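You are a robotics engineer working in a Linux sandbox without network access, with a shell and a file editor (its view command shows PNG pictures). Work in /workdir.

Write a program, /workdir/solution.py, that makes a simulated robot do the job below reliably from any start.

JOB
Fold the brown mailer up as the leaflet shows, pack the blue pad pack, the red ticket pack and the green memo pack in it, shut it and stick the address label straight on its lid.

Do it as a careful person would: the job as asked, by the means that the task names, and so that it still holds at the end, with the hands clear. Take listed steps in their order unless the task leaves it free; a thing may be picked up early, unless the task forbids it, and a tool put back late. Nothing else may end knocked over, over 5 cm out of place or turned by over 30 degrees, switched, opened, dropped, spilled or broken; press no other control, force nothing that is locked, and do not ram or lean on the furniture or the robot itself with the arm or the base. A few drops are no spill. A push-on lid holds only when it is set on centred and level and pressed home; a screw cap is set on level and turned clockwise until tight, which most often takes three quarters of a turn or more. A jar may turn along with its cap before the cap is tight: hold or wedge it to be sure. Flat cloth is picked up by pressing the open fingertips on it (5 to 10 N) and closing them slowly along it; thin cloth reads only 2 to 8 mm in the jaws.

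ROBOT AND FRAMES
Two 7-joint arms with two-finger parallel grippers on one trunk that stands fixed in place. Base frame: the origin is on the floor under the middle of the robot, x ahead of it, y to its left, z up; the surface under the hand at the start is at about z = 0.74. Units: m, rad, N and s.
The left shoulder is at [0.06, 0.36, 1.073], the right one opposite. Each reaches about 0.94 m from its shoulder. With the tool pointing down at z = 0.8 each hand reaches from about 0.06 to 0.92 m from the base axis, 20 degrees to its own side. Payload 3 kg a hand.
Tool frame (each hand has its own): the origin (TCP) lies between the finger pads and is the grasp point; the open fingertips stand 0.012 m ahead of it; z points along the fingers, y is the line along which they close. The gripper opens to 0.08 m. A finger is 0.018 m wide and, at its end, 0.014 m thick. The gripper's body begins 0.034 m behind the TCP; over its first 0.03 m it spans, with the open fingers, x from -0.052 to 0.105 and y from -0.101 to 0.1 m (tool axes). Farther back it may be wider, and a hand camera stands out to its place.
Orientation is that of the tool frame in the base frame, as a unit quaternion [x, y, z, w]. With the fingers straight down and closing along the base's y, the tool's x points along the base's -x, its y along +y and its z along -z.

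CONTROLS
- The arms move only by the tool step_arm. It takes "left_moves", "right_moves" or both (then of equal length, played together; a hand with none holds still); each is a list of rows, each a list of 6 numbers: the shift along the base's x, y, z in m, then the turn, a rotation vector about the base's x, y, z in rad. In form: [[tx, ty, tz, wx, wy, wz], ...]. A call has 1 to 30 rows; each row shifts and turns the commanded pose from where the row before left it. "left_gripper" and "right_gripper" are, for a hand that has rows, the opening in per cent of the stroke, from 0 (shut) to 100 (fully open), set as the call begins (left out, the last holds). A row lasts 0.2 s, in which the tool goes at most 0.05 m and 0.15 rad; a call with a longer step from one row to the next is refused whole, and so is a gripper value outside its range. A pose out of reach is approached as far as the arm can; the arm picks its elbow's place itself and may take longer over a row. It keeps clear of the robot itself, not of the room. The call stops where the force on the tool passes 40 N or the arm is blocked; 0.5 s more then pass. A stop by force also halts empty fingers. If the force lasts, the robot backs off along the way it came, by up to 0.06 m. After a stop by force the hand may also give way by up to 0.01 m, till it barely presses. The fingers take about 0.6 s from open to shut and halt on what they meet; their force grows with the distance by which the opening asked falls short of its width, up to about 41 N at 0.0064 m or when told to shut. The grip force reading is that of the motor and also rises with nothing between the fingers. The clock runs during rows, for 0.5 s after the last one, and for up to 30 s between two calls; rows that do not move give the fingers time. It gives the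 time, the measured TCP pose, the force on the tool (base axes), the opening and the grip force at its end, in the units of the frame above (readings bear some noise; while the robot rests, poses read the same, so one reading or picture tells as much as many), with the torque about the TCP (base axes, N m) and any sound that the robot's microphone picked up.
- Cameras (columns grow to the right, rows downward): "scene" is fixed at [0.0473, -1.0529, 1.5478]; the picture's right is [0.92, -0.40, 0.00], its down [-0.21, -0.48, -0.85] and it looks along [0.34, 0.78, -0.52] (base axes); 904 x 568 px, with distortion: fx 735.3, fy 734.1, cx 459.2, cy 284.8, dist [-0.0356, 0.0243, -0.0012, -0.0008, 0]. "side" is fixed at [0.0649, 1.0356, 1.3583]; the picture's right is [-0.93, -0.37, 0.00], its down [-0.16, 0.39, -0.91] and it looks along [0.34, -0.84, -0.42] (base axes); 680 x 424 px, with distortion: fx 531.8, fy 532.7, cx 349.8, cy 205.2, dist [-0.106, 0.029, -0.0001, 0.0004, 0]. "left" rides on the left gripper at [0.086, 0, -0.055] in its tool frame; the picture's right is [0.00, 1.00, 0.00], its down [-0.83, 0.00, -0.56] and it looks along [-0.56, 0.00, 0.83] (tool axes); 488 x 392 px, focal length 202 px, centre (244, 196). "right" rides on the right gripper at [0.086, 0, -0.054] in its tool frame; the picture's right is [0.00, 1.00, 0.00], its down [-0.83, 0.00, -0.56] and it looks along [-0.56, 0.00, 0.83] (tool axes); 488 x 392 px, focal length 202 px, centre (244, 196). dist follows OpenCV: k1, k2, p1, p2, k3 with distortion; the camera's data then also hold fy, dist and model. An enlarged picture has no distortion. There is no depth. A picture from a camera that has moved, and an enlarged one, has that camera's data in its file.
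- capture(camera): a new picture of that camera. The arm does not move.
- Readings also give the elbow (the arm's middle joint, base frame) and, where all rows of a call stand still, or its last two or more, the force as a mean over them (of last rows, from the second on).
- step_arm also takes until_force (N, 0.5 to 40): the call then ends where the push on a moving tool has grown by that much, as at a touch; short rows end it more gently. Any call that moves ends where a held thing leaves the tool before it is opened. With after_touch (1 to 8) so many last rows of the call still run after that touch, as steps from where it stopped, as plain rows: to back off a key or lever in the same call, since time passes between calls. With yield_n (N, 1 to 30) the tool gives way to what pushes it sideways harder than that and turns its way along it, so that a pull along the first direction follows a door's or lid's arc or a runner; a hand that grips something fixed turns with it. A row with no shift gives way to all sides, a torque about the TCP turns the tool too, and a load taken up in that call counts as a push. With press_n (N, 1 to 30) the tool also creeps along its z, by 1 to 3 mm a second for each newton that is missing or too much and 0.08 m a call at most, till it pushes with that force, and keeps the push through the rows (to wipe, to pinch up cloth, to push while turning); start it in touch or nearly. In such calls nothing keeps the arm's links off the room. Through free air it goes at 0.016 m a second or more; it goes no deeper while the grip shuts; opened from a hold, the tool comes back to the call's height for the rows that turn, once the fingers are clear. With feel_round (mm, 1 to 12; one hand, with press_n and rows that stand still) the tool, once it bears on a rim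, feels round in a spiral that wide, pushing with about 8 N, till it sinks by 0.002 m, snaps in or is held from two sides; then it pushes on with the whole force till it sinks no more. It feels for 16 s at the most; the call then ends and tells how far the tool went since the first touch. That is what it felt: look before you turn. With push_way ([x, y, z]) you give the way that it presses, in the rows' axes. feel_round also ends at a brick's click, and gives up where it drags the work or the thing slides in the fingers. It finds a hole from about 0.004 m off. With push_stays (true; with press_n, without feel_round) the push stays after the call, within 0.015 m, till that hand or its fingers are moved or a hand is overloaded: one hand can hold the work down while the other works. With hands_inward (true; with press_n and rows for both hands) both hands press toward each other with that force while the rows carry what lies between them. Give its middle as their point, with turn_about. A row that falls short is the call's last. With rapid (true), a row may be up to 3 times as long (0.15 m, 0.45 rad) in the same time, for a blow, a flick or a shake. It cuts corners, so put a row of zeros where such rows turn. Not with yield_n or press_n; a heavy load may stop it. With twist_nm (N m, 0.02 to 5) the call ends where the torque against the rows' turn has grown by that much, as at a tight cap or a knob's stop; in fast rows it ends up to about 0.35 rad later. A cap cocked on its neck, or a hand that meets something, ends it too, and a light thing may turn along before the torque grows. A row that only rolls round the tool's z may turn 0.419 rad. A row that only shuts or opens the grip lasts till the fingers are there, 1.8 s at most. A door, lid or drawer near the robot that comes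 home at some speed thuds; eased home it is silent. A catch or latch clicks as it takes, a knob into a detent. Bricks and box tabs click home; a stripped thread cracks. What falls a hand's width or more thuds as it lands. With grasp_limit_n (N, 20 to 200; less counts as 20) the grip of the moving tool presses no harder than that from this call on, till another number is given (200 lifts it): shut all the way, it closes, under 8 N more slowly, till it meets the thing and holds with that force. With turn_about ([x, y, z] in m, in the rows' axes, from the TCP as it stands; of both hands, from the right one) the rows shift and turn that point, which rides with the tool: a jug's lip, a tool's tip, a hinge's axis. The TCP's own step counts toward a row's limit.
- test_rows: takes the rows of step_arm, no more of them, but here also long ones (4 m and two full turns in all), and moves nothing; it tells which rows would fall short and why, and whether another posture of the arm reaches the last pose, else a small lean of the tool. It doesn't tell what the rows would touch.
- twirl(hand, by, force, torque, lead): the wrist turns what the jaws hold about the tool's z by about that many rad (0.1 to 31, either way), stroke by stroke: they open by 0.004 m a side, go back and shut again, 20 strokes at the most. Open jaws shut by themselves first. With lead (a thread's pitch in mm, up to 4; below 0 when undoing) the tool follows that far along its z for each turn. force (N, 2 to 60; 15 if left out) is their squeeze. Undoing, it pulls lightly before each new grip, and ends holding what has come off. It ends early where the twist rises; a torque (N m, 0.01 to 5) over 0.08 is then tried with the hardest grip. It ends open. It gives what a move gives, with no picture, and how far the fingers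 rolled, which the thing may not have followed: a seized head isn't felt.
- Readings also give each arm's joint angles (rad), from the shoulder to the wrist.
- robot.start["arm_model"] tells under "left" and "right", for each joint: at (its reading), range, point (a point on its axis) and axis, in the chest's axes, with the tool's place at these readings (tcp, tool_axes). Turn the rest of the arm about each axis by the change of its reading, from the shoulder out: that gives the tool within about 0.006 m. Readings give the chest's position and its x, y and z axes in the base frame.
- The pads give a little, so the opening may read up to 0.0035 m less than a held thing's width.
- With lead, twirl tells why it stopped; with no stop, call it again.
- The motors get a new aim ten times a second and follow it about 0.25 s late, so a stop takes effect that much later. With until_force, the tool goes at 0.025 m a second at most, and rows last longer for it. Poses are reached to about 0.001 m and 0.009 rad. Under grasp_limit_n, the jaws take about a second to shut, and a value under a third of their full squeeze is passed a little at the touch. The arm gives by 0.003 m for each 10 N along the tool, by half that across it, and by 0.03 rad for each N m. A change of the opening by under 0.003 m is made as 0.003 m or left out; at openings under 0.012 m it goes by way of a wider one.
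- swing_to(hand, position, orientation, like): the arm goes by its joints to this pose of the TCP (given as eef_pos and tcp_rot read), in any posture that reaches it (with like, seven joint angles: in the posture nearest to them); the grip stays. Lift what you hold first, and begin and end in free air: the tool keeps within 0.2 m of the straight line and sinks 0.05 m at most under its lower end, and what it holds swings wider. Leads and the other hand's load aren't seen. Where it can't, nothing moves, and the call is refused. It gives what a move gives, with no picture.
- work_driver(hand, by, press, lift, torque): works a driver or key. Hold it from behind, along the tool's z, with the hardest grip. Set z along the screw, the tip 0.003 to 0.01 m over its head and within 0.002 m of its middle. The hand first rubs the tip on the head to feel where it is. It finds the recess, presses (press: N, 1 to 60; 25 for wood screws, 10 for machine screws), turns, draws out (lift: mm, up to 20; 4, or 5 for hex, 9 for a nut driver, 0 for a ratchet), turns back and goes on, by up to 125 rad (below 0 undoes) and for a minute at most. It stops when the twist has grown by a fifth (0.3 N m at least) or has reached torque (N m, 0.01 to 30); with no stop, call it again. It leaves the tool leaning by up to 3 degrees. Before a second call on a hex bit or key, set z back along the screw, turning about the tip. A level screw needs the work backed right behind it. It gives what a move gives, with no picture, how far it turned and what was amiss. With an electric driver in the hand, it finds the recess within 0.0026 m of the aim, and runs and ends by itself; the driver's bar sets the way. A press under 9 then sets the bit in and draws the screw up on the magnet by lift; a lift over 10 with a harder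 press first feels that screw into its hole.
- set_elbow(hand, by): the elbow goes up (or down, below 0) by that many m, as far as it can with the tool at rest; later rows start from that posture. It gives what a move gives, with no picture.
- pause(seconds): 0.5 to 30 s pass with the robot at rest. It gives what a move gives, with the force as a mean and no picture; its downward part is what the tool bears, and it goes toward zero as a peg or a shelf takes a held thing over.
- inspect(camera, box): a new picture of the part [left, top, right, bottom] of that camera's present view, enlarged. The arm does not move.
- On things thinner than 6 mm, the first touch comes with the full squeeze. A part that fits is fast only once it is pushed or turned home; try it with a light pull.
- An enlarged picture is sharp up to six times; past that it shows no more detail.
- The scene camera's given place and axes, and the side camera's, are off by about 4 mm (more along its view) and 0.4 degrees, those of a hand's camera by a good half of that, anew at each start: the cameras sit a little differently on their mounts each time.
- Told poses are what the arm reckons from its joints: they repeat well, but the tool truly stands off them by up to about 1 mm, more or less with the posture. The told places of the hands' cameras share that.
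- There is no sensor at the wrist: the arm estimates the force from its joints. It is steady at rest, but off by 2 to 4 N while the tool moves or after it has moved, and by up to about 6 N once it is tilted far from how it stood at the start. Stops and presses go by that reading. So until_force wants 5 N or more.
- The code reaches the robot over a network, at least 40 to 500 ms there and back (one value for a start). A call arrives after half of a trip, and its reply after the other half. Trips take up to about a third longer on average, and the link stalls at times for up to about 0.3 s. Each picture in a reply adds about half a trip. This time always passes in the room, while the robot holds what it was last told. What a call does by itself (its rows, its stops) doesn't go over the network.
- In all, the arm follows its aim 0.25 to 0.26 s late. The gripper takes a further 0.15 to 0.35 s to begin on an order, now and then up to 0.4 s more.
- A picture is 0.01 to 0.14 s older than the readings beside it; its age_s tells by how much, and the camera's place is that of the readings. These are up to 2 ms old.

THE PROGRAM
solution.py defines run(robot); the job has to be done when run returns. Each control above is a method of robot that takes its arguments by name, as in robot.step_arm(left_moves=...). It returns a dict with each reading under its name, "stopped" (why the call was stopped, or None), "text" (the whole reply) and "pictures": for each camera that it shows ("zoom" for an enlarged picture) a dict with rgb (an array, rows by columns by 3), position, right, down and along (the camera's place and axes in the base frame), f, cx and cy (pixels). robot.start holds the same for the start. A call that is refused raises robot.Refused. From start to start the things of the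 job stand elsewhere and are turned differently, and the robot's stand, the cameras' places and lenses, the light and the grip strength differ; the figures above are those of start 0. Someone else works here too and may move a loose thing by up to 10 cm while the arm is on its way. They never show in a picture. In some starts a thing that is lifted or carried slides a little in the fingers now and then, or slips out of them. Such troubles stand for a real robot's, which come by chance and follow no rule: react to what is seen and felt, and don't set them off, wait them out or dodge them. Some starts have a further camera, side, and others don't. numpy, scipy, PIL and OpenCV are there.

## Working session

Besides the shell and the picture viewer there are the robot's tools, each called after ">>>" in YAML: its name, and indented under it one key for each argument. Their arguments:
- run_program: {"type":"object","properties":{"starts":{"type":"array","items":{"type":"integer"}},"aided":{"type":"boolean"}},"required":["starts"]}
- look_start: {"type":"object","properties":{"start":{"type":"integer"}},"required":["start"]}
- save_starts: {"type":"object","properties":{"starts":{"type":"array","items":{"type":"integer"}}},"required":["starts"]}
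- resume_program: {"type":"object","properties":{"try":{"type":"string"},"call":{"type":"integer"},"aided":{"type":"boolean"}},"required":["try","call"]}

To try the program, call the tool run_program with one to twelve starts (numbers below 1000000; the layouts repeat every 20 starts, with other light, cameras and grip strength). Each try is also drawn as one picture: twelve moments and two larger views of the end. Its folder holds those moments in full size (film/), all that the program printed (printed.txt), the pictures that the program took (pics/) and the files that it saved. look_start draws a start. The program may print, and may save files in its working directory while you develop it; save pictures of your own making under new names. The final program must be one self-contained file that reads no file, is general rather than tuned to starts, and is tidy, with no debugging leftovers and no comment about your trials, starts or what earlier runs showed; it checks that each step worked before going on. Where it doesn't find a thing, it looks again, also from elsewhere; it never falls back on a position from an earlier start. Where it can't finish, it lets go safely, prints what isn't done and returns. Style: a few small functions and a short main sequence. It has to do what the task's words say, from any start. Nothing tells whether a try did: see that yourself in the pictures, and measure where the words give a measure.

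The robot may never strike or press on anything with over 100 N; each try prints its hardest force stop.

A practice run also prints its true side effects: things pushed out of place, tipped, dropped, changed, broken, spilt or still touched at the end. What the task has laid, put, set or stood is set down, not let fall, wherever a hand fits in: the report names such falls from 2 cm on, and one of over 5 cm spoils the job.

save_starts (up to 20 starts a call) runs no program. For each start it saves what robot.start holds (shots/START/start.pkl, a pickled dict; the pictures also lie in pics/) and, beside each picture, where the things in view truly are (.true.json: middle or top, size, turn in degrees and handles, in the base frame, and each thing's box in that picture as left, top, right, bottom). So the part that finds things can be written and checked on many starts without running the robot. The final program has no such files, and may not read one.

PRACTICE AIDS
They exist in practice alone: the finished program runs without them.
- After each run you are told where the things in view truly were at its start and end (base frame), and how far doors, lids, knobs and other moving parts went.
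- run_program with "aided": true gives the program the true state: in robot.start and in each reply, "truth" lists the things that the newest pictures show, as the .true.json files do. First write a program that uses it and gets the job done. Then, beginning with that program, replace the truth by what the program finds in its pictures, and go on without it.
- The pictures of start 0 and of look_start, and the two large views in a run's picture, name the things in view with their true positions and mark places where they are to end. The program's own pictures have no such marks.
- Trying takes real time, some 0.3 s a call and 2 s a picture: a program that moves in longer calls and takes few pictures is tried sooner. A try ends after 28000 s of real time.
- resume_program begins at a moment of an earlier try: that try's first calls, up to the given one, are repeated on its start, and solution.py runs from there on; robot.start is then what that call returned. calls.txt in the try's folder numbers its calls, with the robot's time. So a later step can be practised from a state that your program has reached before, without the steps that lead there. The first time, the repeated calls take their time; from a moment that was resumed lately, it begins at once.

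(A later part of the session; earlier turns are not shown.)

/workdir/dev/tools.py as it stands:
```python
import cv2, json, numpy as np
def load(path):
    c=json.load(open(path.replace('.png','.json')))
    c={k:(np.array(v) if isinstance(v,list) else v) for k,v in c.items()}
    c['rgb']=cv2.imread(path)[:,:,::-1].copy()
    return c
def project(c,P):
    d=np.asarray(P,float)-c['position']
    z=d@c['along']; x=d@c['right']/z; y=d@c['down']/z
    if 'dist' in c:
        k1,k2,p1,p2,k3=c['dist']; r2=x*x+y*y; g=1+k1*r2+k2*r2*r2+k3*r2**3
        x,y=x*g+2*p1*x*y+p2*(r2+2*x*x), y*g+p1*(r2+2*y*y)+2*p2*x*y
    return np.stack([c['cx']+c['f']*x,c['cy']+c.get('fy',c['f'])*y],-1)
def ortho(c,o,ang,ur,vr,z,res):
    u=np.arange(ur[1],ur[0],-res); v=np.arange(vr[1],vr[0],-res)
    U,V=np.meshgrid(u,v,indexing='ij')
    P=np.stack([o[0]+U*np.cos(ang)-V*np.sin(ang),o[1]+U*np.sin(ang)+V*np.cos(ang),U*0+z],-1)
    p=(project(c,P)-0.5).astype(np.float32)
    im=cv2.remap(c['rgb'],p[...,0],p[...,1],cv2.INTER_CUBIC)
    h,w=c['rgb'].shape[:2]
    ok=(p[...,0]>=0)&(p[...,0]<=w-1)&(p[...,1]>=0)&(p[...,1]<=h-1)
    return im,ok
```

```bash
cd /workdir; cat src/c.py
```

```text
class Bench:
    """The robot, the table and what is known of the things on it."""

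    def __init__(self, robot):
        self.robot, self.readings, self.clicks, self.script = robot, robot.start, 0, None
        self.hands = self.right, self.left = Hand(self, 'right', -1), Hand(self, 'left', 1)
        self.mailer = Thing('brown mailer', 'brown', mailer_panels())
        self.mailer.state['x'], self.mailer.slack['pitch'] = 450, 0.5
        self.packs = [Pack('blue pad pack', 'blue', 120, 52), Pack('red ticket pack', 'red', 100, 50),
                      Pack('green memo pack', 'green', 85, 55)]
        self.label = Thing('address label', 'white', LABEL_PANELS)
        self.label.state['z'] = LABEL_HEIGHT
        self.views = self.table = self.clutter = self.claimed = None
        self.last_moved = self.right

    @property
    def rehearsing(self):
        return self.script is not None

    @property
    def loose_packs(self):
        return [pack for pack in self.packs if not pack.state['z']]

    def call(self, control, **arguments):
        try:
            self.readings = getattr(self.robot, control)(**arguments)
        except self.robot.Refused as refusal:
            raise Trouble(f'{control} refused: {refusal}')
        self.clicks += 'click' in self.readings['text']
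        return self.readings

    def check(self, condition, complaint):
        if not (condition or self.rehearsing):
            raise Trouble(complaint)

    def rehearse(self, action):
        """The action's script: (hand, pose, whether the hand may take a new posture there), step by step."""
        actors = [*self.hands, self.mailer, self.label, *self.packs]
        saved = [{key: copy(value) if isinstance(value, dict) else value for key, value in vars(actor).items()}
                 for actor in actors]
        outer, self.script = self.script, []
        action()
        script, self.script = self.script, outer
        for actor, attributes in zip(actors, saved):
            vars(actor).update(attributes)
        return script

    def recognise(self, thing, views):
        """Fit the thing where it is expected, else wherever on the table it shows."""
        expected = dict(thing.state)
        for anywhere in (False, True):
            if anywhere:
                search(thing, views, GRID[::2, ::2][self.table[::2, ::2]])
            near = [view for view in views if view.seen(thing.frame[:3, 3])[2] < FARTHEST]
            if near and fit(thing, near) > 0.55 and showing(thing, near) > 0.22:
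                thing.fresh = []
                return True
            thing.state.update(expected)
        return False

    def look(self, *things):
        """Look at the things from where the hands are; returns those that are not seen."""
        if self.rehearsing:
            return []
        self.views = [hand.view() for hand in self.hands]
        return [thing for thing in things if not self.recognise(thing, self.views)]

    def locate(self, *things, others=()):
        """Find the things, from more places if need be; the others are only noted where they show."""
        missing = [thing for thing in self.look(*things, *others) if thing in things]
        for hand in self.hands[::-1]:
            if missing and hand.parked:
                hand.look_down()
                self.views.append(hand.view())
                hand.park()
                missing = [thing for thing in missing if not self.recognise(thing, self.views)]
        if missing:
            raise Trouble(f'cannot find the {missing[0].name}')

    def locate_all(self):
        self.locate(self.mailer, others=self.loose_packs)

    def survey(self):
        """Find the table and the things, and learn from the flat blank how the cameras sit."""
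        views = []
        for hand in self.hands:
            hand.look_down()
            views.append(hand.view())
        self.table = footprint([GRID[bare_table(views)]])
        search(self.mailer, views, GRID[::2, ::2][self.table[::2, ::2]])
        for hand in self.hands:
            hand.park()
            views.append(hand.view())
        agreement = fit(self.mailer, views, [hand.mount for hand in self.hands])
        self.check(agreement > 0.7, f'cannot find the {self.mailer.name}')
        bare = bare_table(views)
        self.table = footprint([GRID[bare]])
        for thing in (*self.packs, self.label):
            if not self.recognise(thing, views):
                self.locate(thing)
        known = footprint([solid for thing in (self.mailer, *self.packs) for solid in thing.solids(thing.frame)])
        known = grown(known, 7) | grown(footprint([placed(self.label.frame, FEEDER)]), 15)
        self.clutter = grown(shrunk(shrunk(self.table, 5) & ~bare & ~known, 5), 5)

    def under_packs(self, but=None):
        return footprint([pack.solids(pack.frame)[0] for pack in self.loose_packs if pack is not but])

    def best_place(self, action, liked, places, pack_room=0, keep_off=()):
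        """The one of the places (x, y, yaw) for the mailer, near the liked one, with room for the action.

        In a rehearsal, packs can still be set aside; the room that is needed is then noted in `claimed`.
        """
        box, script = self.mailer, self.rehearse(action)
        own = filled(box.solids(np.eye(4)))
        cost, hands = (((places - liked) / (50, 70, 15)) ** 2).sum(1), []
        for hand in {hand for hand, _, _ in script}:
            poses = np.linalg.inv(box.frame) @ [pose for mover, pose, _ in script if mover is hand]
            hands += [np.c_[placed(pose, HAND_BALLS[:, :3]), HAND_BALLS[:, 3]] for pose in poses]
            cost += 0.02 * hand.arm.stretch(poses, places) ** 2
        hands = np.concatenate(hands)

        def crowding(mask, top):
            on_the_way = [lack(mask, own, top, box.place + share * (places - box.place), 0) for share in (0.3, 0.6)]
            return (np.array([lack(mask, np.r_[own, hands], top, places, 15), *on_the_way]) ** 2).sum(0)

        cost += np.minimum(0.05 * crowding(self.under_packs(), PACK_HEIGHT + 5), 3 if self.rehearsing else np.inf)
        cost += 0.1 * crowding(footprint([placed(self.label.frame, FEEDER)]), LABEL_HEIGHT + 12)
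        cost += 0.05 * crowding(self.clutter, TALL)
        cost += lack(self.table, hands, -3, places, 8) ** 2
        if box.state['front'] > 45:
            cost += lack(~self.table, own[np.abs(own[:, 1]) < 200], CARD, places, 12) ** 2
        if pack_room:
            cost += 0.02 * lack(self.under_packs(), own, np.inf, places, pack_room) ** 2
        if len(keep_off):
            cost += 0.05 * lack(footprint(keep_off), own, np.inf, places, 0) ** 2
        best = places[cost.argmin()]
        if self.rehearsing:
            way = box.place + np.linspace(0, 1, 8)[:, None] * (best - box.place)
            self.claimed |= covered(own, PACK_HEIGHT + 5, way) | covered(hands, PACK_HEIGHT + 5, best[None])
        return dict(zip(('x', 'y', 'yaw'), best))

    def spare_place(self, pack):
        """A place for the pack outside the claimed room, where it is easy to pick up again."""
        places = np.mgrid[330:740:15, 100:520:15, -90:90:22.5].reshape(3, -1).T
        own = filled(pack.solids(np.eye(4)))
        cost = (((places - pack.place) / (120, 120, 120)) ** 2).sum(1)
        cost += 0.01 * self.left.arm.stretch(tool(60 * H, -H, U)[None], places, least=320) ** 2
        for mask, wanted in ((self.claimed, 28), (self.under_packs(but=pack), 35), (~self.table, 25), (self.clutter, 90)):
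            cost += 0.05 * lack(mask, own, np.inf, places, wanted) ** 2
        return dict(zip(('x', 'y', 'yaw'), places[cost.argmin()]))

    def let_go(self):
        """Open the hands and take them clear, the working one first; one that is hemmed in tries again."""
        for attempt, hand in enumerate(2 * [self.last_moved, self.last_moved.other]):
            try:
                if not hand.parked:
                    if attempt > 1:
                        self.call('set_elbow', hand=hand.name, by=0.1)
                    hand.aim = hand.measured()
                    hand.grip(max(40, 1000 * hand.reading('gripper_width')))
                    hand.rise(60)
                    hand.park()
            except Trouble as trouble:
                print(trouble)
        self.mailer.state['pitch'] = 0.0


def perform(hand, *ways):
    """Act in the easiest of the ways, after the parked hand has taken the best posture for it."""
    if hand.bench.rehearsing:
        hand.bench.script.append((hand, hand.aim, True))
        ways[0]()
    else:
        ways[hand.take_posture([hand.bench.rehearse(way) for way in ways])]()


def approach(hand, thing, pose, grip, height=200):
    """Go to `pose()` beside a loose thing, and follow it if it has been moved meanwhile."""
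    for _ in range(4):
        before = thing.place
        hand.travel(pose(), grip, height)
        if hand.bench.look(thing):
            hand.park()
            hand.bench.locate(thing)
        elif np.abs(thing.place - before).max() < 4:
            return
    raise Trouble(f'the {thing.name} does not stay in place')


# ------------------------------------------------ holding and moving the mailer

def pin(hand, box, point, toward, tilt, x, force=28, grip=72):
    """Press the fingertips on a flat panel, with the hand leaning out of the way."""
    def pose():
        return box.tool(point + CARD * H, lean(toward, tilt), x, (9 * np.sign(toward @ x), 0, 12))

    approach(hand, box, lambda: rigid(30 * H) @ pose(), grip)
    hand.touch(pose())
    hand.press(force)


def unpin(hand):
    hand.rise(40)
    hand.park()


def drag(hand, box, place, top):
    """Shift the mailer under pressing fingertips; it lags behind them by about a fifth."""
    approach(hand, box, lambda: box.tool((10, 0, top + 25), -H, -U), 72)
    hand.touch(box.tool((10, 0, top), -H, -U))
    shift = np.array([place['x'] - box.state['x'], place['y'] - box.state['y'], 0])
    hand.go(wait=4, press_n=12, push_way=[0, 0, -1])
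    hand.go(rigid(1.2 * shift) @ hand.aim, step=4, press_n=12, push_way=[0, 0, -1])
    box.state.update(place)
    unpin(hand)
    hand.bench.locate(box)


def front_grip(hand, box, fold, back=0):
    grip = tool(FRONT_CREASE + 58 * hand.out + (52 + back) * H, lean(hand.out, 20), hand.out)
    return box.frame @ about(FRONT_CREASE, (fold - 90) * V) @ grip


def hold_front(hand, box):
    """Pinch the front wall and stand it upright."""
    approach(hand, box, lambda: front_grip(hand, box, box.state['front'], 50), 44)
    hand.go(front_grip(hand, box, box.state['front']), step=15)
    hand.grip(0)
    hand.bench.check(hand.holds(0.5, 6), 'missed the front wall')
    hand.go(*[front_grip(hand, box, fold) for fold in np.linspace(box.state['front'], 90, 4)], step=8)
    box.state['front'] = 90


def release_front(hand, box):
    hand.grip(50)
    hand.go(front_grip(hand, box, 85, 60), step=20)


def side_grip(hand, box, back=0):
    fingers = lean(-U, 25)
    return box.tool(-29.5 * U + 80 * hand.out + 62 * H - back * fingers, fingers, -U)


def hold_side(hand, box):
    approach(hand, box, lambda: side_grip(hand, box, 60), 40, height=270)
    hand.go(side_grip(hand, box), step=15)
    hand.grip(0)
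    hand.bench.check(hand.holds(4, 14), 'missed the side wall')


def release_side(hand, box):
    hand.grip(40)
    hand.go(side_grip(hand, box, 70), step=20)


def pin_rim(hand, box):
    """Press on the outer edge of a side wall, which leaves the inside and the lid's way free."""
    def pose():
        return box.tool(-8 * U + 80 * hand.out + 77.7 * H, lean(hand.out, 38), hand.out, (-9, 0, 12))

    approach(hand, box, lambda: moved(pose(), box.frame[:3, :3] @ (30 * hand.out + 12 * H)), 0)
    hand.touch(pose())
    hand.press(22)


def carry(hand, box, step=12, **goal):
    """Bring the held mailer to a new place, pitch or fold of its front wall."""
    def front_wall():
        return box.frame @ about(FRONT_CREASE, box.state['front'] * V)

    grip, start, poses = np.linalg.inv(front_wall()) @ hand.aim, dict(box.state), []
    for share in np.linspace(0, 1, 9)[1:]:
        box.state.update({key: start[key] + share * (end - start[key]) for key, end in goal.items()})
        poses.append(front_wall() @ grip)
    hand.go(*poses, step=step)
    hand.bench.check(hand.holds(0.5, 14), f'the {box.name} slipped out of the fingers')


# -------------------------------------------------------------------- folding

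def on_panel(crease, flat, fold, reach, off=MID):
    """A point `reach` along a panel that is folded up from `flat`, and `off` behind its middle."""
    return crease + reach * arc(flat, H, fold) + off * arc(flat, H, fold - 90)


def resting(point, normal, z, x, y=0, half=13.5):
    """The tool pose whose fingertip, centred on the tool's `y`, rests on a plane through the point."""
    axes = tool(point, z, x)[:3, :3]
    return tool(point + normal * (np.abs(normal @ axes) @ (9, half, 0)), z, x, (0, y, 12))


def fold_front_wall(hand, box):
    """Lift the overhanging wall from below and bend it well past upright."""
    def at(fold, reach, tilt=20, depth=12):
        point = on_panel(FRONT_CREASE + 35 * hand.out, -U, fold, reach)
        return box.tool(point, lean(-U, tilt), -U, (-9, 0, depth))

    hand.travel(at(20, 90, 14, 2), 0)
    hand.go(at(0, 84, 14, 2), at(0, 74, 14, 2), step=10, wait=0)
    hand.go(at(0, 69, 14, 2), step=1)
    hand.go(*[at(fold, 69, 14 + fold / 4, 2) for fold in range(4, 40, 5)], step=4)
    hand.go(*[at(fold, 68, 24, 2) for fold in range(45, 76, 6)], step=8)
    hand.go(*[at(fold, 58) for fold in (*range(85, 136, 10), 143)], step=6, wait=50)
    hand.go(*[at(fold, 60) for fold in (130, 110, 90, 70)], at(55, 70), at(65, 130, 10), step=20)


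def break_back_crease(holder, box):
    """Swing the base up against the pinned back wall, which leaves the lid standing off the table."""
    hand, front = holder.other, box.state['front']
    pin(hand, box, 100 * U + 52 * hand.out, U, 36, -U, force=20, grip=30)
    carry(holder, box, step=15, pitch=64, front=front - 40)
    carry(holder, box, step=15, pitch=20, front=front - 12)
    hand.go(moved(hand.aim, 60 * hand.out + 200 * H), step=20)
    hand.reckon()
    carry(holder, box, step=15, pitch=0, front=front)


def under_tuck(hand, box, fold, v=67.5):
    point = on_panel(BACK_CREASE + v * hand.out, U, fold, 190, 17)
    return box.tool(point, lean(hand.out, 55), -hand.out, (0, 0, -3))


def reach_under_tuck(hand, box):
    hand.travel(under_tuck(hand, box, 20, 100), 0, height=150)
    hand.go(*[under_tuck(hand, box, fold) for fold in (20, 32, 38)], step=15)


def sweep_back_wall(hand, box):
    """With a finger under the tuck's side edge, take the lid and the back wall over."""
    hand.go(*[under_tuck(hand, box, fold) for fold in (44, 52, *range(60, 131, 10), 136, 142)], step=20, wait=50)
    hand.go(*[under_tuck(hand, box, fold) for fold in (130, 115, 100, 85, 70)], under_tuck(hand, box, 68, 190))


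def crease_back_wall(hand, box):
< truncated lines 337-340 >
...90), lean(U, np.clip(130 - fold, 5, 50)), U)

    behind_lid = (235 * np.cos(np.radians(box.state['back'])) - 4) * U + 40 * H
    behind_lid = moved(at(66), box.frame[:3, :3] @ behind_lid)
    hand.travel(behind_lid, 0, height=290)
    above = upright(moved(behind_lid, 195 * H))
    hand.go(*map(at, (66, 78, 90, 100, 110)), step=8)
    hand.go(*map(at, (120, 128, 134, 140, 144, 148)), step=4, wait=50)
    hand.go(*map(at, (135, 120, 105, 90, 75, 66)), behind_lid, above, step=20)


def nudge_back_wall(hand, box):
    """Tip the standing lid forward: the back ears pass the side wall's top only from an upright back wall."""
    def at(fold, reach=215):
        return box.tool(on_panel(BACK_CREASE + 45 * hand.out, U, fold, reach, 10.5), -H, -U)

    hand.travel(at(55), 0, height=270)
    hand.go(*map(at, (65, 75, 85, 100)), step=15, wait=4)
    hand.go(*map(at, (85, 75, 70)), at(70, 260), step=20)


def fold_front_ear(hand, box):
    def at(fold, reach=36):
        behind = arc(-U, hand.out, fold)
        point = -BASE_U * U + EAR_V * hand.out + 38 * H + reach * arc(hand.out, U, fold)
        point += behind * (MID + np.abs(behind) @ (9, 6.75, 0))
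        return box.tool(point, -H, -U, (0, -42.75 * hand.sign, 12))

    hand.travel(at(-15), 72)
    hand.go(*map(at, (*range(0, 136, 15), 145, 152)), step=8, wait=25)
    hand.go(*map(at, (130, 110, 90, 70)), at(70, 100), step=20)


def fold_back_ear(hand, box):
    """Hook the ear from behind with one finger, the hand leaning clear of the standing lid."""
    def at(fold, tilt, height=42, du=0, dv=0):
        behind = arc(U, hand.out, fold)
        thick = 9 / np.cos(np.radians(tilt)) + max(0, 60 - height) * np.tan(np.radians(tilt)) * (fold < 90)
        point = (BASE_U + du) * U + (EAR_V + dv) * hand.out + height * H + 38 * arc(hand.out, -U, fold)
        point += behind * (MID + np.abs(behind) @ (thick, 6.75, 0))
        x = arc(-U, -H, tilt)
        fingers = turned(lean(-U, tilt), x * hand.sign * 18 * np.clip(1.5 - fold / 60, 0.3, 1))
        return box.tool(point, fingers, x, (0, -42.75 * hand.sign, 12))

    hand.travel(at(0, 40, 70, -25, 20), 72)
    hand.go(at(0, 40, 49, -10, 20), at(0, 40, 49, 20, 20), at(0, 40, 49, 20), step=10)
    hand.go(at(0, 40, 48), at(15, 40, 47), at(30, 38, 45), at(45, 36, 44), at(60, 33), at(75, 28),
            at(90, 25, 40, 2), at(105, 25, 38, 4), at(120, 25, 38, 7), at(135, 28, 38, 10),
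            at(145, 30, 38, 13), at(153, 30, 38, 16), step=8, wait=25)
    hand.go(*[at(fold, 25, 40, 5) for fold in (130, 110, 90, 75)], at(75, 20, 100, -20), step=20)


def on_side(hand, outer, top, inner, reach):
    """A point on the outside of the inner wall, for these three folds of the side."""
    crease = (BASE_V * hand.out + MID * H + WALL * arc(hand.out, H, outer)
              + WALL_TOP * arc(hand.out, H, outer + top))
    return on_panel(crease, hand.out, outer + top + inner, reach)


def raise_side(hand, box):
    """The holder tips the mailer to let a finger under the side, which then stands it up and bends it in."""
    holder, out = hand.other, hand.out

    def under(point, tilt, depth):
        return box.tool(point + 25 * U, lean(out, tilt), out, (-9, 0, depth))

    def against(folds, reach, tilt, yaw=90, u=0, opened=False):
        fingers = lean(out, tilt)
        x = turned(arc(out, -H, tilt), -hand.sign * yaw * fingers)
        finger = (-38.75 * hand.sign, 6.75) if opened else ()
        return box.frame @ resting(on_side(hand, *folds, reach) + u * U, arc(out, H, sum(folds) - 90),
                                   fingers, x, *finger)

    level, far = holder.aim, BASE_V if box.state[f'{holder.name} top'] > 45 else 230
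    tip = about(-far * out, hand.sign * np.degrees(28 / (230 + far)) * U)
    hand.travel(under(on_side(hand, 0, 0, 0, 90) + 28 * H, 20, -6), 0)
    holder.go(box.frame @ tip @ np.linalg.inv(box.frame) @ level, step=6, wait=2)
    hand.go(under(on_side(hand, 0, 0, 0, 68) + 28 * H, 20, -6), under(on_side(hand, 7, 7, 6, 67), 24, -6), step=6)
    holder.go(level, step=4)
    hand.go(*[under(on_side(hand, outer, 7, 6, 67), 30, -6) for outer in range(12, 37, 6)],
            *[under(on_side(hand, outer, 7, 6, 67), 19 + 0.3 * outer, 0) for outer in range(42, 61, 6)], step=10)
    hand.go(against((70, 7, 6), 54, 28, 0, 20),
            *[against((76, 7, 6), 52, 25, yaw) for yaw in (20, 40, 60, 75, 90)], step=10)
    hand.go(against((76, 7, 6), 52, 25, opened=True), wait=0)
    hand.grip(64)
    hand.go(*[against((outer, top, 9), 50, 25, opened=True)
              for outer, top in ((84, 8), (90, 12), (90, 30), (90, 45), (90, 58))],
            *[against((90, top, 10), 46, 20, u=7, opened=True) for top in (70, 82, 92)], step=8)
    for top, inner, tilt in ((105, 12, 12), (108, 25, 5), (108, 38, -3)):
        point = on_side(hand, 90, top, inner, 40)
        opening = (85 - point @ out) / np.cos(np.radians(tilt))
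        hand.go(box.tool(point + 7 * U, lean(out, tilt), -U, (0, -hand.sign * opening / 2, 12)), step=6)
        hand.grip(opening)


def lock_side(hand, box):
    """Squeeze the inner wall down between the fingers and press its tab home with the palm.

    Shut fingers steer the tab over the slot, but only loose ones let it sink in.
    """
    def astride(tilt, opening, height, depth):
        point = 7 * U + 85 * hand.out + height * H
        return box.tool(point, lean(hand.out, tilt), -U, (0, hand.sign * opening / 2, depth))

    clicks = hand.bench.clicks
    hand.go(astride(-13, 34, 50, -6), step=6)
    for opening, grip in ((28, 28), (22, 22), (19, 0)):
        hand.go(astride(-13, opening, 50, -6), grip=grip, step=2, wait=3)
    hand.go(astride(0, 10, 32, 12), step=6, wait=2)
    for force in (22, 27, 30, 30, 30):
        hand.grip(13)
        hand.go(wait=12, press_n=force)
        if hand.bench.clicks > clicks:
            break
        hand.grip(0)
    locked = hand.bench.rehearsing or hand.bench.clicks > clicks
    for fold in ('outer', 'top', 'inner'):
        (box.fix if locked else box.expect)(f'{hand.name} {fold}', 90 if locked else 55)
    hand.go(astride(0, 10, 42, 12), grip=40, step=6, wait=3)
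    hand.go(box.tool(80 * hand.out + 130 * H, -H, -U))
    hand.bench.check(locked, f'the {hand.name} side wall did not lock')


def on_lid(back, reach, off=0):
    """A point `reach` up the lid, which leans back by `back`, and `off` its middle toward the inside."""
    return 52.6 * U + 72.4 * H + reach * arc(H, U, back) + off * arc(-U, H, back)


def on_tuck(back, tuck_back, reach, off=0):
    return on_lid(back, LID) + reach * arc(H, U, tuck_back) + off * arc(-U, H, tuck_back)


def fold_wing(hand, box):
    """Sweep the wing in with one finger; the lid gives way backward as it goes."""
    def at(fold, back, side_tilt=0, tilt=-10, height=52, reach=48):
        behind = arc(U, hand.out, fold)
        point = on_lid(back, height) + WING_V * hand.out
        across = reach * arc(hand.out, -U, fold) + behind * (MID + np.abs(behind) @ (9, 6.75, 0))
        x = arc(-U, H, tilt)
        fingers = turned(lean(U, tilt), x * hand.sign * side_tilt)
        return box.tool(point + turned(across, back * V), fingers, x, (0, -42.75 * hand.sign, 12))

    hand.travel(at(-12, 12, 25, 18, 45, 100), 72, height=270)
    hand.go(at(-20, 15, 25, 18, 40, 52), step=15)
    hand.go(at(0, 0, 25, 16, 40), at(10, -5, 25, 14, 40), at(22, -5, 25, 12, 40), at(35, -3, 25, 8, 40),
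            at(50, 0, 25, 0, 42), at(65, 3, 25, -6, 44), at(80, 6, 25, -10, 46), at(95, 9, 22, -10, 48),
            at(110, 12, 12, -10, 50), at(125, 16, 4), at(140, 21), at(150, 26), step=8, wait=8)
    hand.go(at(140, 17), at(120, 10, 6, -8), at(100, 8, 15, -5), at(75, 8, 25, 0), at(70, 8, 25, 0, 52, 100), step=20)


def open_lid(hand, box):
    """Take the tuck and lay the lid back, clear of the packs' way; the upright tuck is folded by that."""
    def at(back, tuck_back, reach=46):
        return box.tool(on_tuck(back, tuck_back, reach) + 25 * hand.out, lean(U, tuck_back), hand.out)

    start = 90 - box.state['back'] - box.state['lid']
    hand.travel(at(start, start - box.state['tuck'], 80), 60, height=270)
    hand.go(at(start, start - box.state['tuck']), step=15)
    hand.grip(0)
    hand.bench.check(hand.holds(0.5, 6), 'missed the tuck')
    hand.go(*[at(back, -back / 10) for back in (*range(10, 91, 10), 97, 104)], step=12, wait=4)
    hand.go(*[at(back, 2 - back / 10) for back in (95, 85, 75, 65)], step=15)
    hand.grip(60)
    hand.go(at(65, -4, 110), step=20)


def lower_lid(hand, box):
    """Push the lid forward from behind, so that the wings go in."""
    def at(back, reach=84):
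        point = on_lid(back, reach, -MID) + 35 * hand.out
        return box.tool(point, lean(U, np.clip(back / 3, 0, 16)), -U, (9, 0, 12))

    hand.travel(box.tool(182 * U + 35 * hand.out + 100 * H, -H, -U), 0, height=230)
    hand.go(*map(at, range(80, -77, -12)), step=15, wait=3)
    hand.go(*map(at, (-60, -45, -30, -15)), at(-10, 125), step=15)


def tuck_in(hand, box):
    """With one finger on the lid and one on the tuck, steer the tuck behind the front wall and shut the lid."""
    def at(point, tilt, y=-29):
        return box.tool(point + 15 * hand.out, lean(-U, tilt), hand.out, (0, hand.sign * y, 12))

    def bent(lid, tuck, tilt):
        return at(on_tuck(-lid, -lid - tuck, 43, -MID), tilt)

    hand.travel(bent(10, 50, 0), 58, height=240)
    hand.go(bent(24, 58, 0), bent(34, 62, 4), bent(40, 68, 8), bent(43, 80, 14), bent(45, 92, 18),
            bent(47, 104, 18), bent(50, 115, 18), bent(55, 116, 18), bent(60, 115, 18), step=8)
    hand.go(at(-42 * U + 80 * H, 12), at(-47 * U + 80 * H, 6), at(-54 * U + 79 * H, 0), step=4, turn=3)
    hand.go(at(4 * U + 79 * H, 0, 40), grip=80, step=6, wait=3)
    hand.go(at(4 * U + 72 * H, 0, 40), step=2, wait=4)
    hand.rise(40)


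# ------------------------------------------------------------- packs and label

def pack_grip(frame, pack, up, along, tilt):
    """Fingers across the pack near its end `along`, with the hand leaning that way by `tilt`."""
    return frame @ tool((pack.length / 2 - PACK_END) * along + (PACK_GRIP + up) * H, lean(along, tilt), along)


def check_held(hand, pack):
    hand.bench.check(hand.holds(pack.width - 6, pack.width + 3), f'the {pack.name} is not in the fingers')


def fetch(hand, pack, along, tilt):
    def at(up):
        return pack_grip(pack.frame, pack, up, along, tilt)

    approach(hand, pack, lambda: at(37), pack.width + 14, height=230)
    hand.go(at(0), step=8)
    hand.go(grip=0, wait=7, grasp_limit_n=20)
    hand.go(at(30), step=10)
    check_held(hand, pack)


def set_down(hand, pack, along, tilt, place):
    pack.state.update(place)
    hand.travel(pack_grip(pack.frame, pack, 30, along, tilt), height=0)
    check_held(hand, pack)
    hand.go(pack_grip(pack.frame, pack, 1, along, tilt), step=5, until_force=12)
    hand.grip(pack.width + 14)
    hand.rise(50)


def stow(hand, box, pack, floor, tilt):
    """Lower the held pack to `floor`; where the fingers don't fit so far down, slant it to let its far end rest."""
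    rise = (LOWEST_TIP - PACK_GRIP - floor) / (pack.length - PACK_END)
    slant = about(-pack.length / 2 * hand.out, np.clip(np.degrees(np.arcsin(rise)), 0, tilt + 16) * hand.sign * U)

    def at(height, aside=0):
        return pack_grip(box.frame @ rigid(aside * hand.out + height * H) @ slant, pack, 0, hand.out, tilt)

    hand.travel(at(30, 215), height=0)
    hand.go(at(90, 175), at(90), step=20)
    check_held(hand, pack)
    hand.go(at(floor + 1), step=5, until_force=18)
    hand.bench.check(hand.aim[2, 3] < at(floor + 25)[2, 3], f'the {pack.name} does not go in')
    hand.grip(pack.width + 8)
    hand.go(at(110), step=12)
    pack.put(box.frame @ rigid(floor * H, 90 * H))


def corner_grip(frame, shift, pitch=28, roll=0):
    """The label's front right corner between the fingers, which come from the right."""
    fingers = turned(lean(-V, 90 - pitch), roll * V)
    return frame @ tool(LABEL_CORNER + shift - 9 * fingers, fingers, turned(-U, roll * V))


def peel(hand, label):
    """Peel the label from a corner; pulled by its middle it would lift the feeder."""
    approach(hand, label, lambda: corner_grip(label.frame, (-12, -32, 12)), 26, height=170)
    hand.go(corner_grip(label.frame, (0, -26, 0)), corner_grip(label.frame, (0, 0, -6)), step=6, wait=2)
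    hand.go(grip=0, wait=7, grasp_limit_n=200)
    way = (((0, 0, -1), 8), ((0, 1, 4), 16), ((1, 3, 10), 22), ((3, 6, 18), 25), ((5, 11, 30), 25),
           ((8, 17, 45), 25), ((10, 22, 85), 25))
    hand.go(*[corner_grip(label.frame, shift, roll=roll) for shift, roll in way], step=3, turn=4.5)
    hand.go(corner_grip(label.frame, (0, 22, 110)), step=15)
    hand.reckon()


def label_spot(box):
    return box.frame @ rigid(RIM * H - 20 * V)


def straighten_label(hand, label, box):
    """See how the label hangs over the lid and turn it straight; returns the frame for the grip.

    This has to come before the label touches the lid, where it begins to stick.
    """
    bench, frame = hand.bench, label_spot(box)
    hand.other.travel(frame @ tool(85 * V + 115 * H, -H, V), 80)
    wanted = frame @ rigid(HOVER)
    for _ in range(0 if bench.rehearsing else 4):
        hanging = Thing(label.name, label.colour, label.panels)
        hanging.put(wanted)
        hanging.state['slope'] = 33
        hanging.slack.update(z=3, pitch=4, slope=5)
        bench.check(bench.recognise(hanging, [hand.other.view()]), 'the label is not in the fingers')
        found = rigid((*hanging.place[:2], wanted[2, 3]), hanging.state['yaw'] * H)
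        shift, turn = twist(found, wanted)
        if np.linalg.norm(shift) < 3 and abs(turn[2]) < 0.8:
            break
        frame = wanted @ np.linalg.inv(found) @ frame
        hand.go(corner_grip(frame, HOVER), step=5)
    return frame


def lay_label(hand, frame):
    """Lower the held label until its free end lies on the lid."""
    hand.go(corner_grip(frame, (0, 6.7, 34)), corner_grip(frame, (0, 6.7, 26)), corner_grip(frame, (0, 2, 10)),
            corner_grip(frame, (0, 0.5, 4), 45), step=2, turn=4.5, wait=2)


def tack_label(hand, spot):
    """Dab the label's free part down and keep a finger on it."""
    def at(u, v, up=0):
        return spot @ tool((u, v, up), lean(hand.out, 30), hand.out, (9, 0, 12))

    hand.travel(at(16, 50, 36), 0, height=170)
    for u, v in ((16, 34), (-16, 34)):
        hand.touch(at(u, v), force=7)
        hand.rise(10)
    hand.touch(at(0, 26), force=7)
    hand.press(10)


def leave_label(hand, frame):
    hand.grip(8)
    hand.go(*[corner_grip(frame, (0, v, up), 45) for v, up in ((-5, 10), (-14, 19), (-35, 42))], step=3)
    hand.go(corner_grip(frame, (0, -120, 130), 45))


def smooth_label(hand, spot):
    hand.travel(spot @ tool(45 * H, -H, -U))
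    for opening in (50, 19, 0):
        hand.grip(opening)
        for u in (20, 0, -20):
            hand.touch(spot @ tool(u * U, -H, -U), above=10, force=7)
            hand.rise(14)
```

```bash
cd /workdir; cat src/d.py; cat dev/dryall.py
```

```text
# --------------------------------------------------------------------- stages

PLACES = np.mgrid[330:620:12, -200:201:12, -30:31:7.5].reshape(3, -1).T.astype(float)


def shifts(box):
    """The places that the mailer can be dragged to."""
    return box.place + np.mgrid[-150:151:4, -150:151:10, :1].reshape(3, -1).T


def crease(hand, stroke, fold, least, most):
    """Make a fold with the stroke, unless it is there already, and see that it stays within these angles."""
    bench, box = hand.bench, hand.bench.mailer
    if least <= box.state[fold] <= most and not bench.rehearsing:
        return
    try:
        perform(hand, lambda: (stroke(hand, box), hand.park()))
    finally:
        box.expect(fold, (least + most) / 2)
    bench.locate(box)
    bench.check(least <= box.state[fold] <= most, f'the fold "{fold}" stands at {box.state[fold]:.0f} degrees')


def while_held(holder, hold, work, liked, **needs):
    """Take hold of the mailer, slide it to where there is room for the work, and do that."""
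    bench, box = holder.bench, holder.bench.mailer
    bench.locate_all()
    place = bench.best_place(lambda: (hold(holder, box), work()), liked, PLACES, **needs)

    def action():
        hold(holder, box)
        carry(holder, box, **place)
        holder.other.park()
        bench.locate(box)
        work()

    perform(holder, action)


def drag_to(hand, top, work, liked, **needs):
    """Drag the mailer, by its face at the height `top`, to where there is room for the work."""
    bench, box = hand.bench, hand.bench.mailer
    bench.locate_all()
    for _ in range(5):
        place = bench.best_place(work, (*liked, box.state['yaw']), shifts(box), **needs)
        if abs(place['x'] - box.state['x']) < 6 and abs(place['y'] - box.state['y']) < 25:
            return
        perform(hand, lambda: drag(hand, box, place, top))


def move_pack(hand, pack, put):
    """Pick the pack up, with whichever grip is easiest, and `put(along, tilt)` it somewhere."""
    def way(along, tilt):
        return lambda: (fetch(hand, pack, along, tilt), put(along, tilt), hand.park())

    perform(hand, *[way(along, tilt) for tilt in (15, 0, -15) for along in (U, -U)])


def make_room(bench):
    """Set aside the packs that lie where the mailer is going to be while it is still wide."""
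    hand = bench.left
    bench.locate(*bench.packs)
    bench.claimed = footprint([])
    bench.rehearse(lambda: (raise_front_wall(bench), raise_back_wall(bench), close_side(bench, hand)))
    for pack in bench.packs:
        if (grown(bench.claimed, 5) & footprint(pack.solids(pack.frame))).any():
            place = bench.spare_place(pack)
            move_pack(hand, pack, lambda along, tilt: set_down(hand, pack, along, tilt, place))
            bench.locate(pack)


def raise_front_wall(bench):
    box, hand, holder = bench.mailer, bench.right, bench.left

    def work():
        pin(holder, box, 45 * U + 15 * holder.out, U, 36, -U)
        hand.park()
        bench.locate(box)
        crease(hand, fold_front_wall, 'front', 68, 96)
        unpin(holder)

    drag_to(holder, CARD, lambda: (work(), hold_front(hand, box)), (460, 30))
    perform(holder, work)


def raise_back_wall(bench):
    box, hand, holder = bench.mailer, bench.left, bench.right

    def pin_side():
        release_front(holder, box)
        pin(holder, box, 180 * holder.out, holder.out, 24, holder.out, grip=50)

    def start():
        break_back_crease(holder, box)
        box.expect('back', 25)
        reach_under_tuck(hand, box)
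        box.expect('back', 38)
        pin_side()
        box.expect('back', 79)
        sweep_back_wall(hand, box)
        hand.park()

    def work():
        if box.state['back'] < 60:
            perform(hand, start)
            bench.locate(box)
            bench.check(box.state['back'] > 60, 'the back wall did not come up')
        else:
            pin_side()
        box.state['back'] = min(box.state['back'], 78)
        crease(hand, crease_back_wall, 'back', 79, 93)
        unpin(holder)

    while_held(holder, hold_front, work, (470, 20, 13))


def close_side(bench, hand):
    """Turn both ears in and roll the side wall over them."""
    box, holder = bench.mailer, hand.other
    first = box.state[f'{holder.name} top'] < 45

    def back_ear(hand, box):
        carry(holder, box, pitch=20)
        fold_back_ear(hand, box)
        hand.park()
        carry(holder, box, pitch=0)
        box.expect('back', box.state['back'])

    def roll():
        raise_side(hand, box)
        if not first:
            release_front(holder, box)
            holder.park()
        lock_side(hand, box)
        hand.park()

    def work():
        crease(hand, back_ear, f'{hand.name} back ear', 60, 120)
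        crease(hand, fold_front_ear, f'{hand.name} front ear', 60, 120)
        if first:
            perform(hand, lambda: (nudge_back_wall(hand, box), hand.park()))
        perform(hand, roll)
        if first:
            release_front(holder, box)
            holder.park()

    if box.state[f'{hand.name} outer'] != 90:
        while_held(holder, hold_front, work, (525, 20 - 40 * hand.sign, -3 + 4 * hand.sign))
    for ear in ('front ear', 'back ear'):
        box.fix(f'{hand.name} {ear}', 90)
    box.state.update(front=89, back=89)
    box.slack.update(lid=3, tuck=4)


def fold_lid_flaps(bench, hand):
    """Fold the hand's wing in; after the second wing, lay the lid back."""
    box, holder = bench.mailer, hand.other

    def lay_back(hand, box):
        open_lid(hand, box)
        box.expect('tuck', 60)

    def work():
        crease(hand, fold_wing, f'{hand.name} wing', 84, 110)
        if box.state[f'{holder.name} wing'] > 45:
            crease(hand, lay_back, 'lid', -75, -39)
        release_side(holder, box)
        holder.park()

    while_held(holder, hold_side, work, (510, 40 * hand.sign, -7 * hand.sign))


def put_in(hand, pack, floor):
    bench, box = hand.bench, hand.bench.mailer

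    def put(_, tilt):
        stow(hand, box, pack, floor, tilt)
        bench.check(hand.sees(pack), f'the {pack.name} is not in the mailer')

    bench.locate(box, pack)
    move_pack(hand, pack, put)


def pack_up(bench):
    box, hand, holder = bench.mailer, bench.left, bench.right

    def leave():
        release_front(hand, box)
        hand.park()
        if bench.rehearsing:
            pin_rim(holder, box)
            lower_lid(hand, box)

    def work():
        pin_rim(holder, box)
        for count, pack in enumerate(bench.packs):
            if not pack.state['z']:
                put_in(hand, pack, CARD + count * PACK_HEIGHT)
        unpin(holder)

    while_held(hand, hold_front, leave, (500, -30, 0), pack_room=85)
    perform(holder, work)


def shut_lid(bench):
    box, hand, holder = bench.mailer, bench.left, bench.right

    def shut(hand, box):
        tuck_in(hand, box)
        box.fix('tuck', 90)

    def work():
        pin_rim(holder, box)
        bench.locate(box)
        crease(hand, lower_lid, 'lid', 5, 51)
        crease(hand, shut, 'lid', 86, 96)
        unpin(holder)

    bench.locate(box)
    perform(holder, work)


def bring_label(bench):
    """Peel the label off, lay it straight on the lid and tack it there."""
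    box, label, hand, helper = bench.mailer, bench.label, bench.right, bench.left

    def carry_over():
        hand.go(corner_grip(label_spot(box), HOVER + 60 * H), step=20)
        bench.locate(box)
        hand.go(corner_grip(label_spot(box), HOVER), step=12, wait=2)

    def lay():
        frame = straighten_label(hand, label, box)
        lay_label(hand, frame)
        label.put(label_spot(box))
        tack_label(helper, label.frame)
        leave_label(hand, frame)
        hand.park()
        unpin(helper)

    def bring():
        peel(hand, label)
        bench.check(not helper.sees(label), 'the label stays on its feeder')
        carry_over()
        perform(helper, lay)

    if label.state['z'] < LABEL_HEIGHT:
        return
    bench.locate(box, label)
    apron = placed(label.frame, prism(oblong(-140, 0, -200, 60), 0, 0))
    drag_to(helper, RIM, lambda: (carry_over(), lay_label(hand, label_spot(box))), (500, 0), keep_off=[apron])
    perform(hand, bring)


def press_label(bench):
    box, label, hand = bench.mailer, bench.label, bench.left
    bench.locate(box, label)
    perform(hand, lambda: (smooth_label(hand, label.frame), hand.park()))
    bench.locate(box, label)
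    shift, turn = twist(label.frame, label_spot(box))
    bench.check(np.abs(shift).max() < 15 and abs(turn[2]) < 5, 'the label is not straight on the lid')
    bench.check(box.state['lid'] > 86, 'the lid has come open')


STAGES = [
    ('find the things', Bench.survey),
    ('make room', make_room),
    ('raise the front wall', raise_front_wall),
    ('raise the back wall', raise_back_wall),
    ('close the left side', lambda bench: close_side(bench, bench.left)),
    ('close the right side', lambda bench: close_side(bench, bench.right)),
    ('fold the right wing', lambda bench: fold_lid_flaps(bench, bench.right)),
    ('fold the left wing and the tuck', lambda bench: fold_lid_flaps(bench, bench.left)),
    ('put the packs in', pack_up),
    ('shut the lid', shut_lid),
    ('lay the label on the lid', bring_label),
    ('press the label down', press_label),
]


def succeeds(bench, name, stage):
    """Try a stage up to three times; each try takes up what is left of it."""
    for _ in range(3):
        try:
            stage(bench)
            return True
        except Trouble as trouble:
            print(f'{name}: {trouble}')
            bench.let_go()
    return False


def run(robot):
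    bench = Bench(robot)
    for index, (name, stage) in enumerate(STAGES):
        if not succeeds(bench, name, stage):
            print('not done:', '; '.join(name for name, _ in STAGES[index:]))
            return
    print('done')
from dry2 import *
from tools import load
import os
def maps(k):
    f=f'/tmp/map{k}.pkl'
    if not os.path.exists(f):
        V_=[]
        for c in('scene','side','left','right'):
            p=load(f'/workdir/shots/{k}/pics/000_{c}.png')
            if 'dist' in p: p['rgb']=cv2.undistort(p['rgb'],np.array([[p['f'],0,p['cx']],[0,p['f'],p['cy']],[0,0,1]]),p['dist'])
            V_.append(View(p,table_colour(p['rgb']),np.zeros(6)))
        pickle.dump(bare_table(V_),open(f,'wb'))
    return pickle.load(open(f,'rb'))
def setup(k):
    os.chdir('/workdir'); t=truth(k); b=Bench(Dry(k))
    for th in(b.mailer,*b.packs,b.label):
        x=t.get(th.name); w=x['yaw']+90*(th in(b.mailer,b.label)); th.state.update(x=x['centre'][0]*1000,y=x['centre'][1]*1000,yaw=(w+90)%180-90)
    bare=maps(k); cols=[c.argmax() for c in bare.T[70:200] if c.any()]; e=int(np.percentile(cols,25))
    b.table=footprint([GRID[bare]]); b.table[:e]=False; b.table[e:e+60,40:int(np.argwhere(bare)[:,1].max())]=True
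    m=b.mailer.state; b.clutter=(GRID[...,0]>m['x']+320)&shrunk(b.table,5)&~bare&(abs(GRID[...,1]-m['y']-30)<170); b.clutter=grown(shrunk(b.clutter,5),5)
    for h in b.hands: h.look_down()
    for h in b.hands: h.park()
    return b,100+5*e
def one(k):
    b,edge=setup(k); r=b.robot; out=[f'== {k}']; info={}
    orig=job.lack
    for name,stage in STAGES[1:]:
        was=[p.place for p in b.packs]; r.reset(); stage(b); o=''
        if name=='make room': o=''.join(f' {p.colour[0]}>{p.place[0]:.0f},{p.place[1]:.0f}' for p,w in zip(b.packs,was) if any(p.place!=w)); b.cost=0
        if r.lim[0]<.05: o+=f' LIM{r.lim[0]}:{r.lim[2]}'
        if r.sv[0]<15: o+=f' SV{r.sv[0]}:{r.sv[1]}'
        if r.gap[0]<15: o+=f' GAP{r.gap[0]}:{r.gap[1]}'
        if r.mast<225: o+=f' MAST{r.mast:.0f}'
        if r.low<250: o+=f' LOW{r.low:.0f}'
        if r.err>1: o+=f' ERR{r.err:.0f}'
        p=b.mailer.place
        if o or getattr(b,'cost',0)>9 or 'back' in name or 'side' in name: out.append(f'{name.split()[-2][:2]+name.split()[-1][:2]}({p[0]:.0f},{p[1]:.0f},{p[2]:.0f})'+(f'c{b.cost:.0f}' if getattr(b,'cost',0)>9 else '')+o)
        b.cost=0
    return out[0]+f' t={r.t:.0f} '+' '.join(out[1:])
if __name__=='__main__':
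    src=open('/workdir/job.py').read().replace("        best = places[","        self.cost=cost.min()\n        best = places[")
    exec(src,job.__dict__); globals().update({k:v for k,v in vars(job).items() if k[0]!='_'}); import dry2; dry2.Bench=job.Bench; dry2.Hand=job.Hand; believe()
    from multiprocessing import Pool
    with Pool(2) as P:
        for o in P.imap(one,eval(sys.argv[1])): print(o,flush=True)
```

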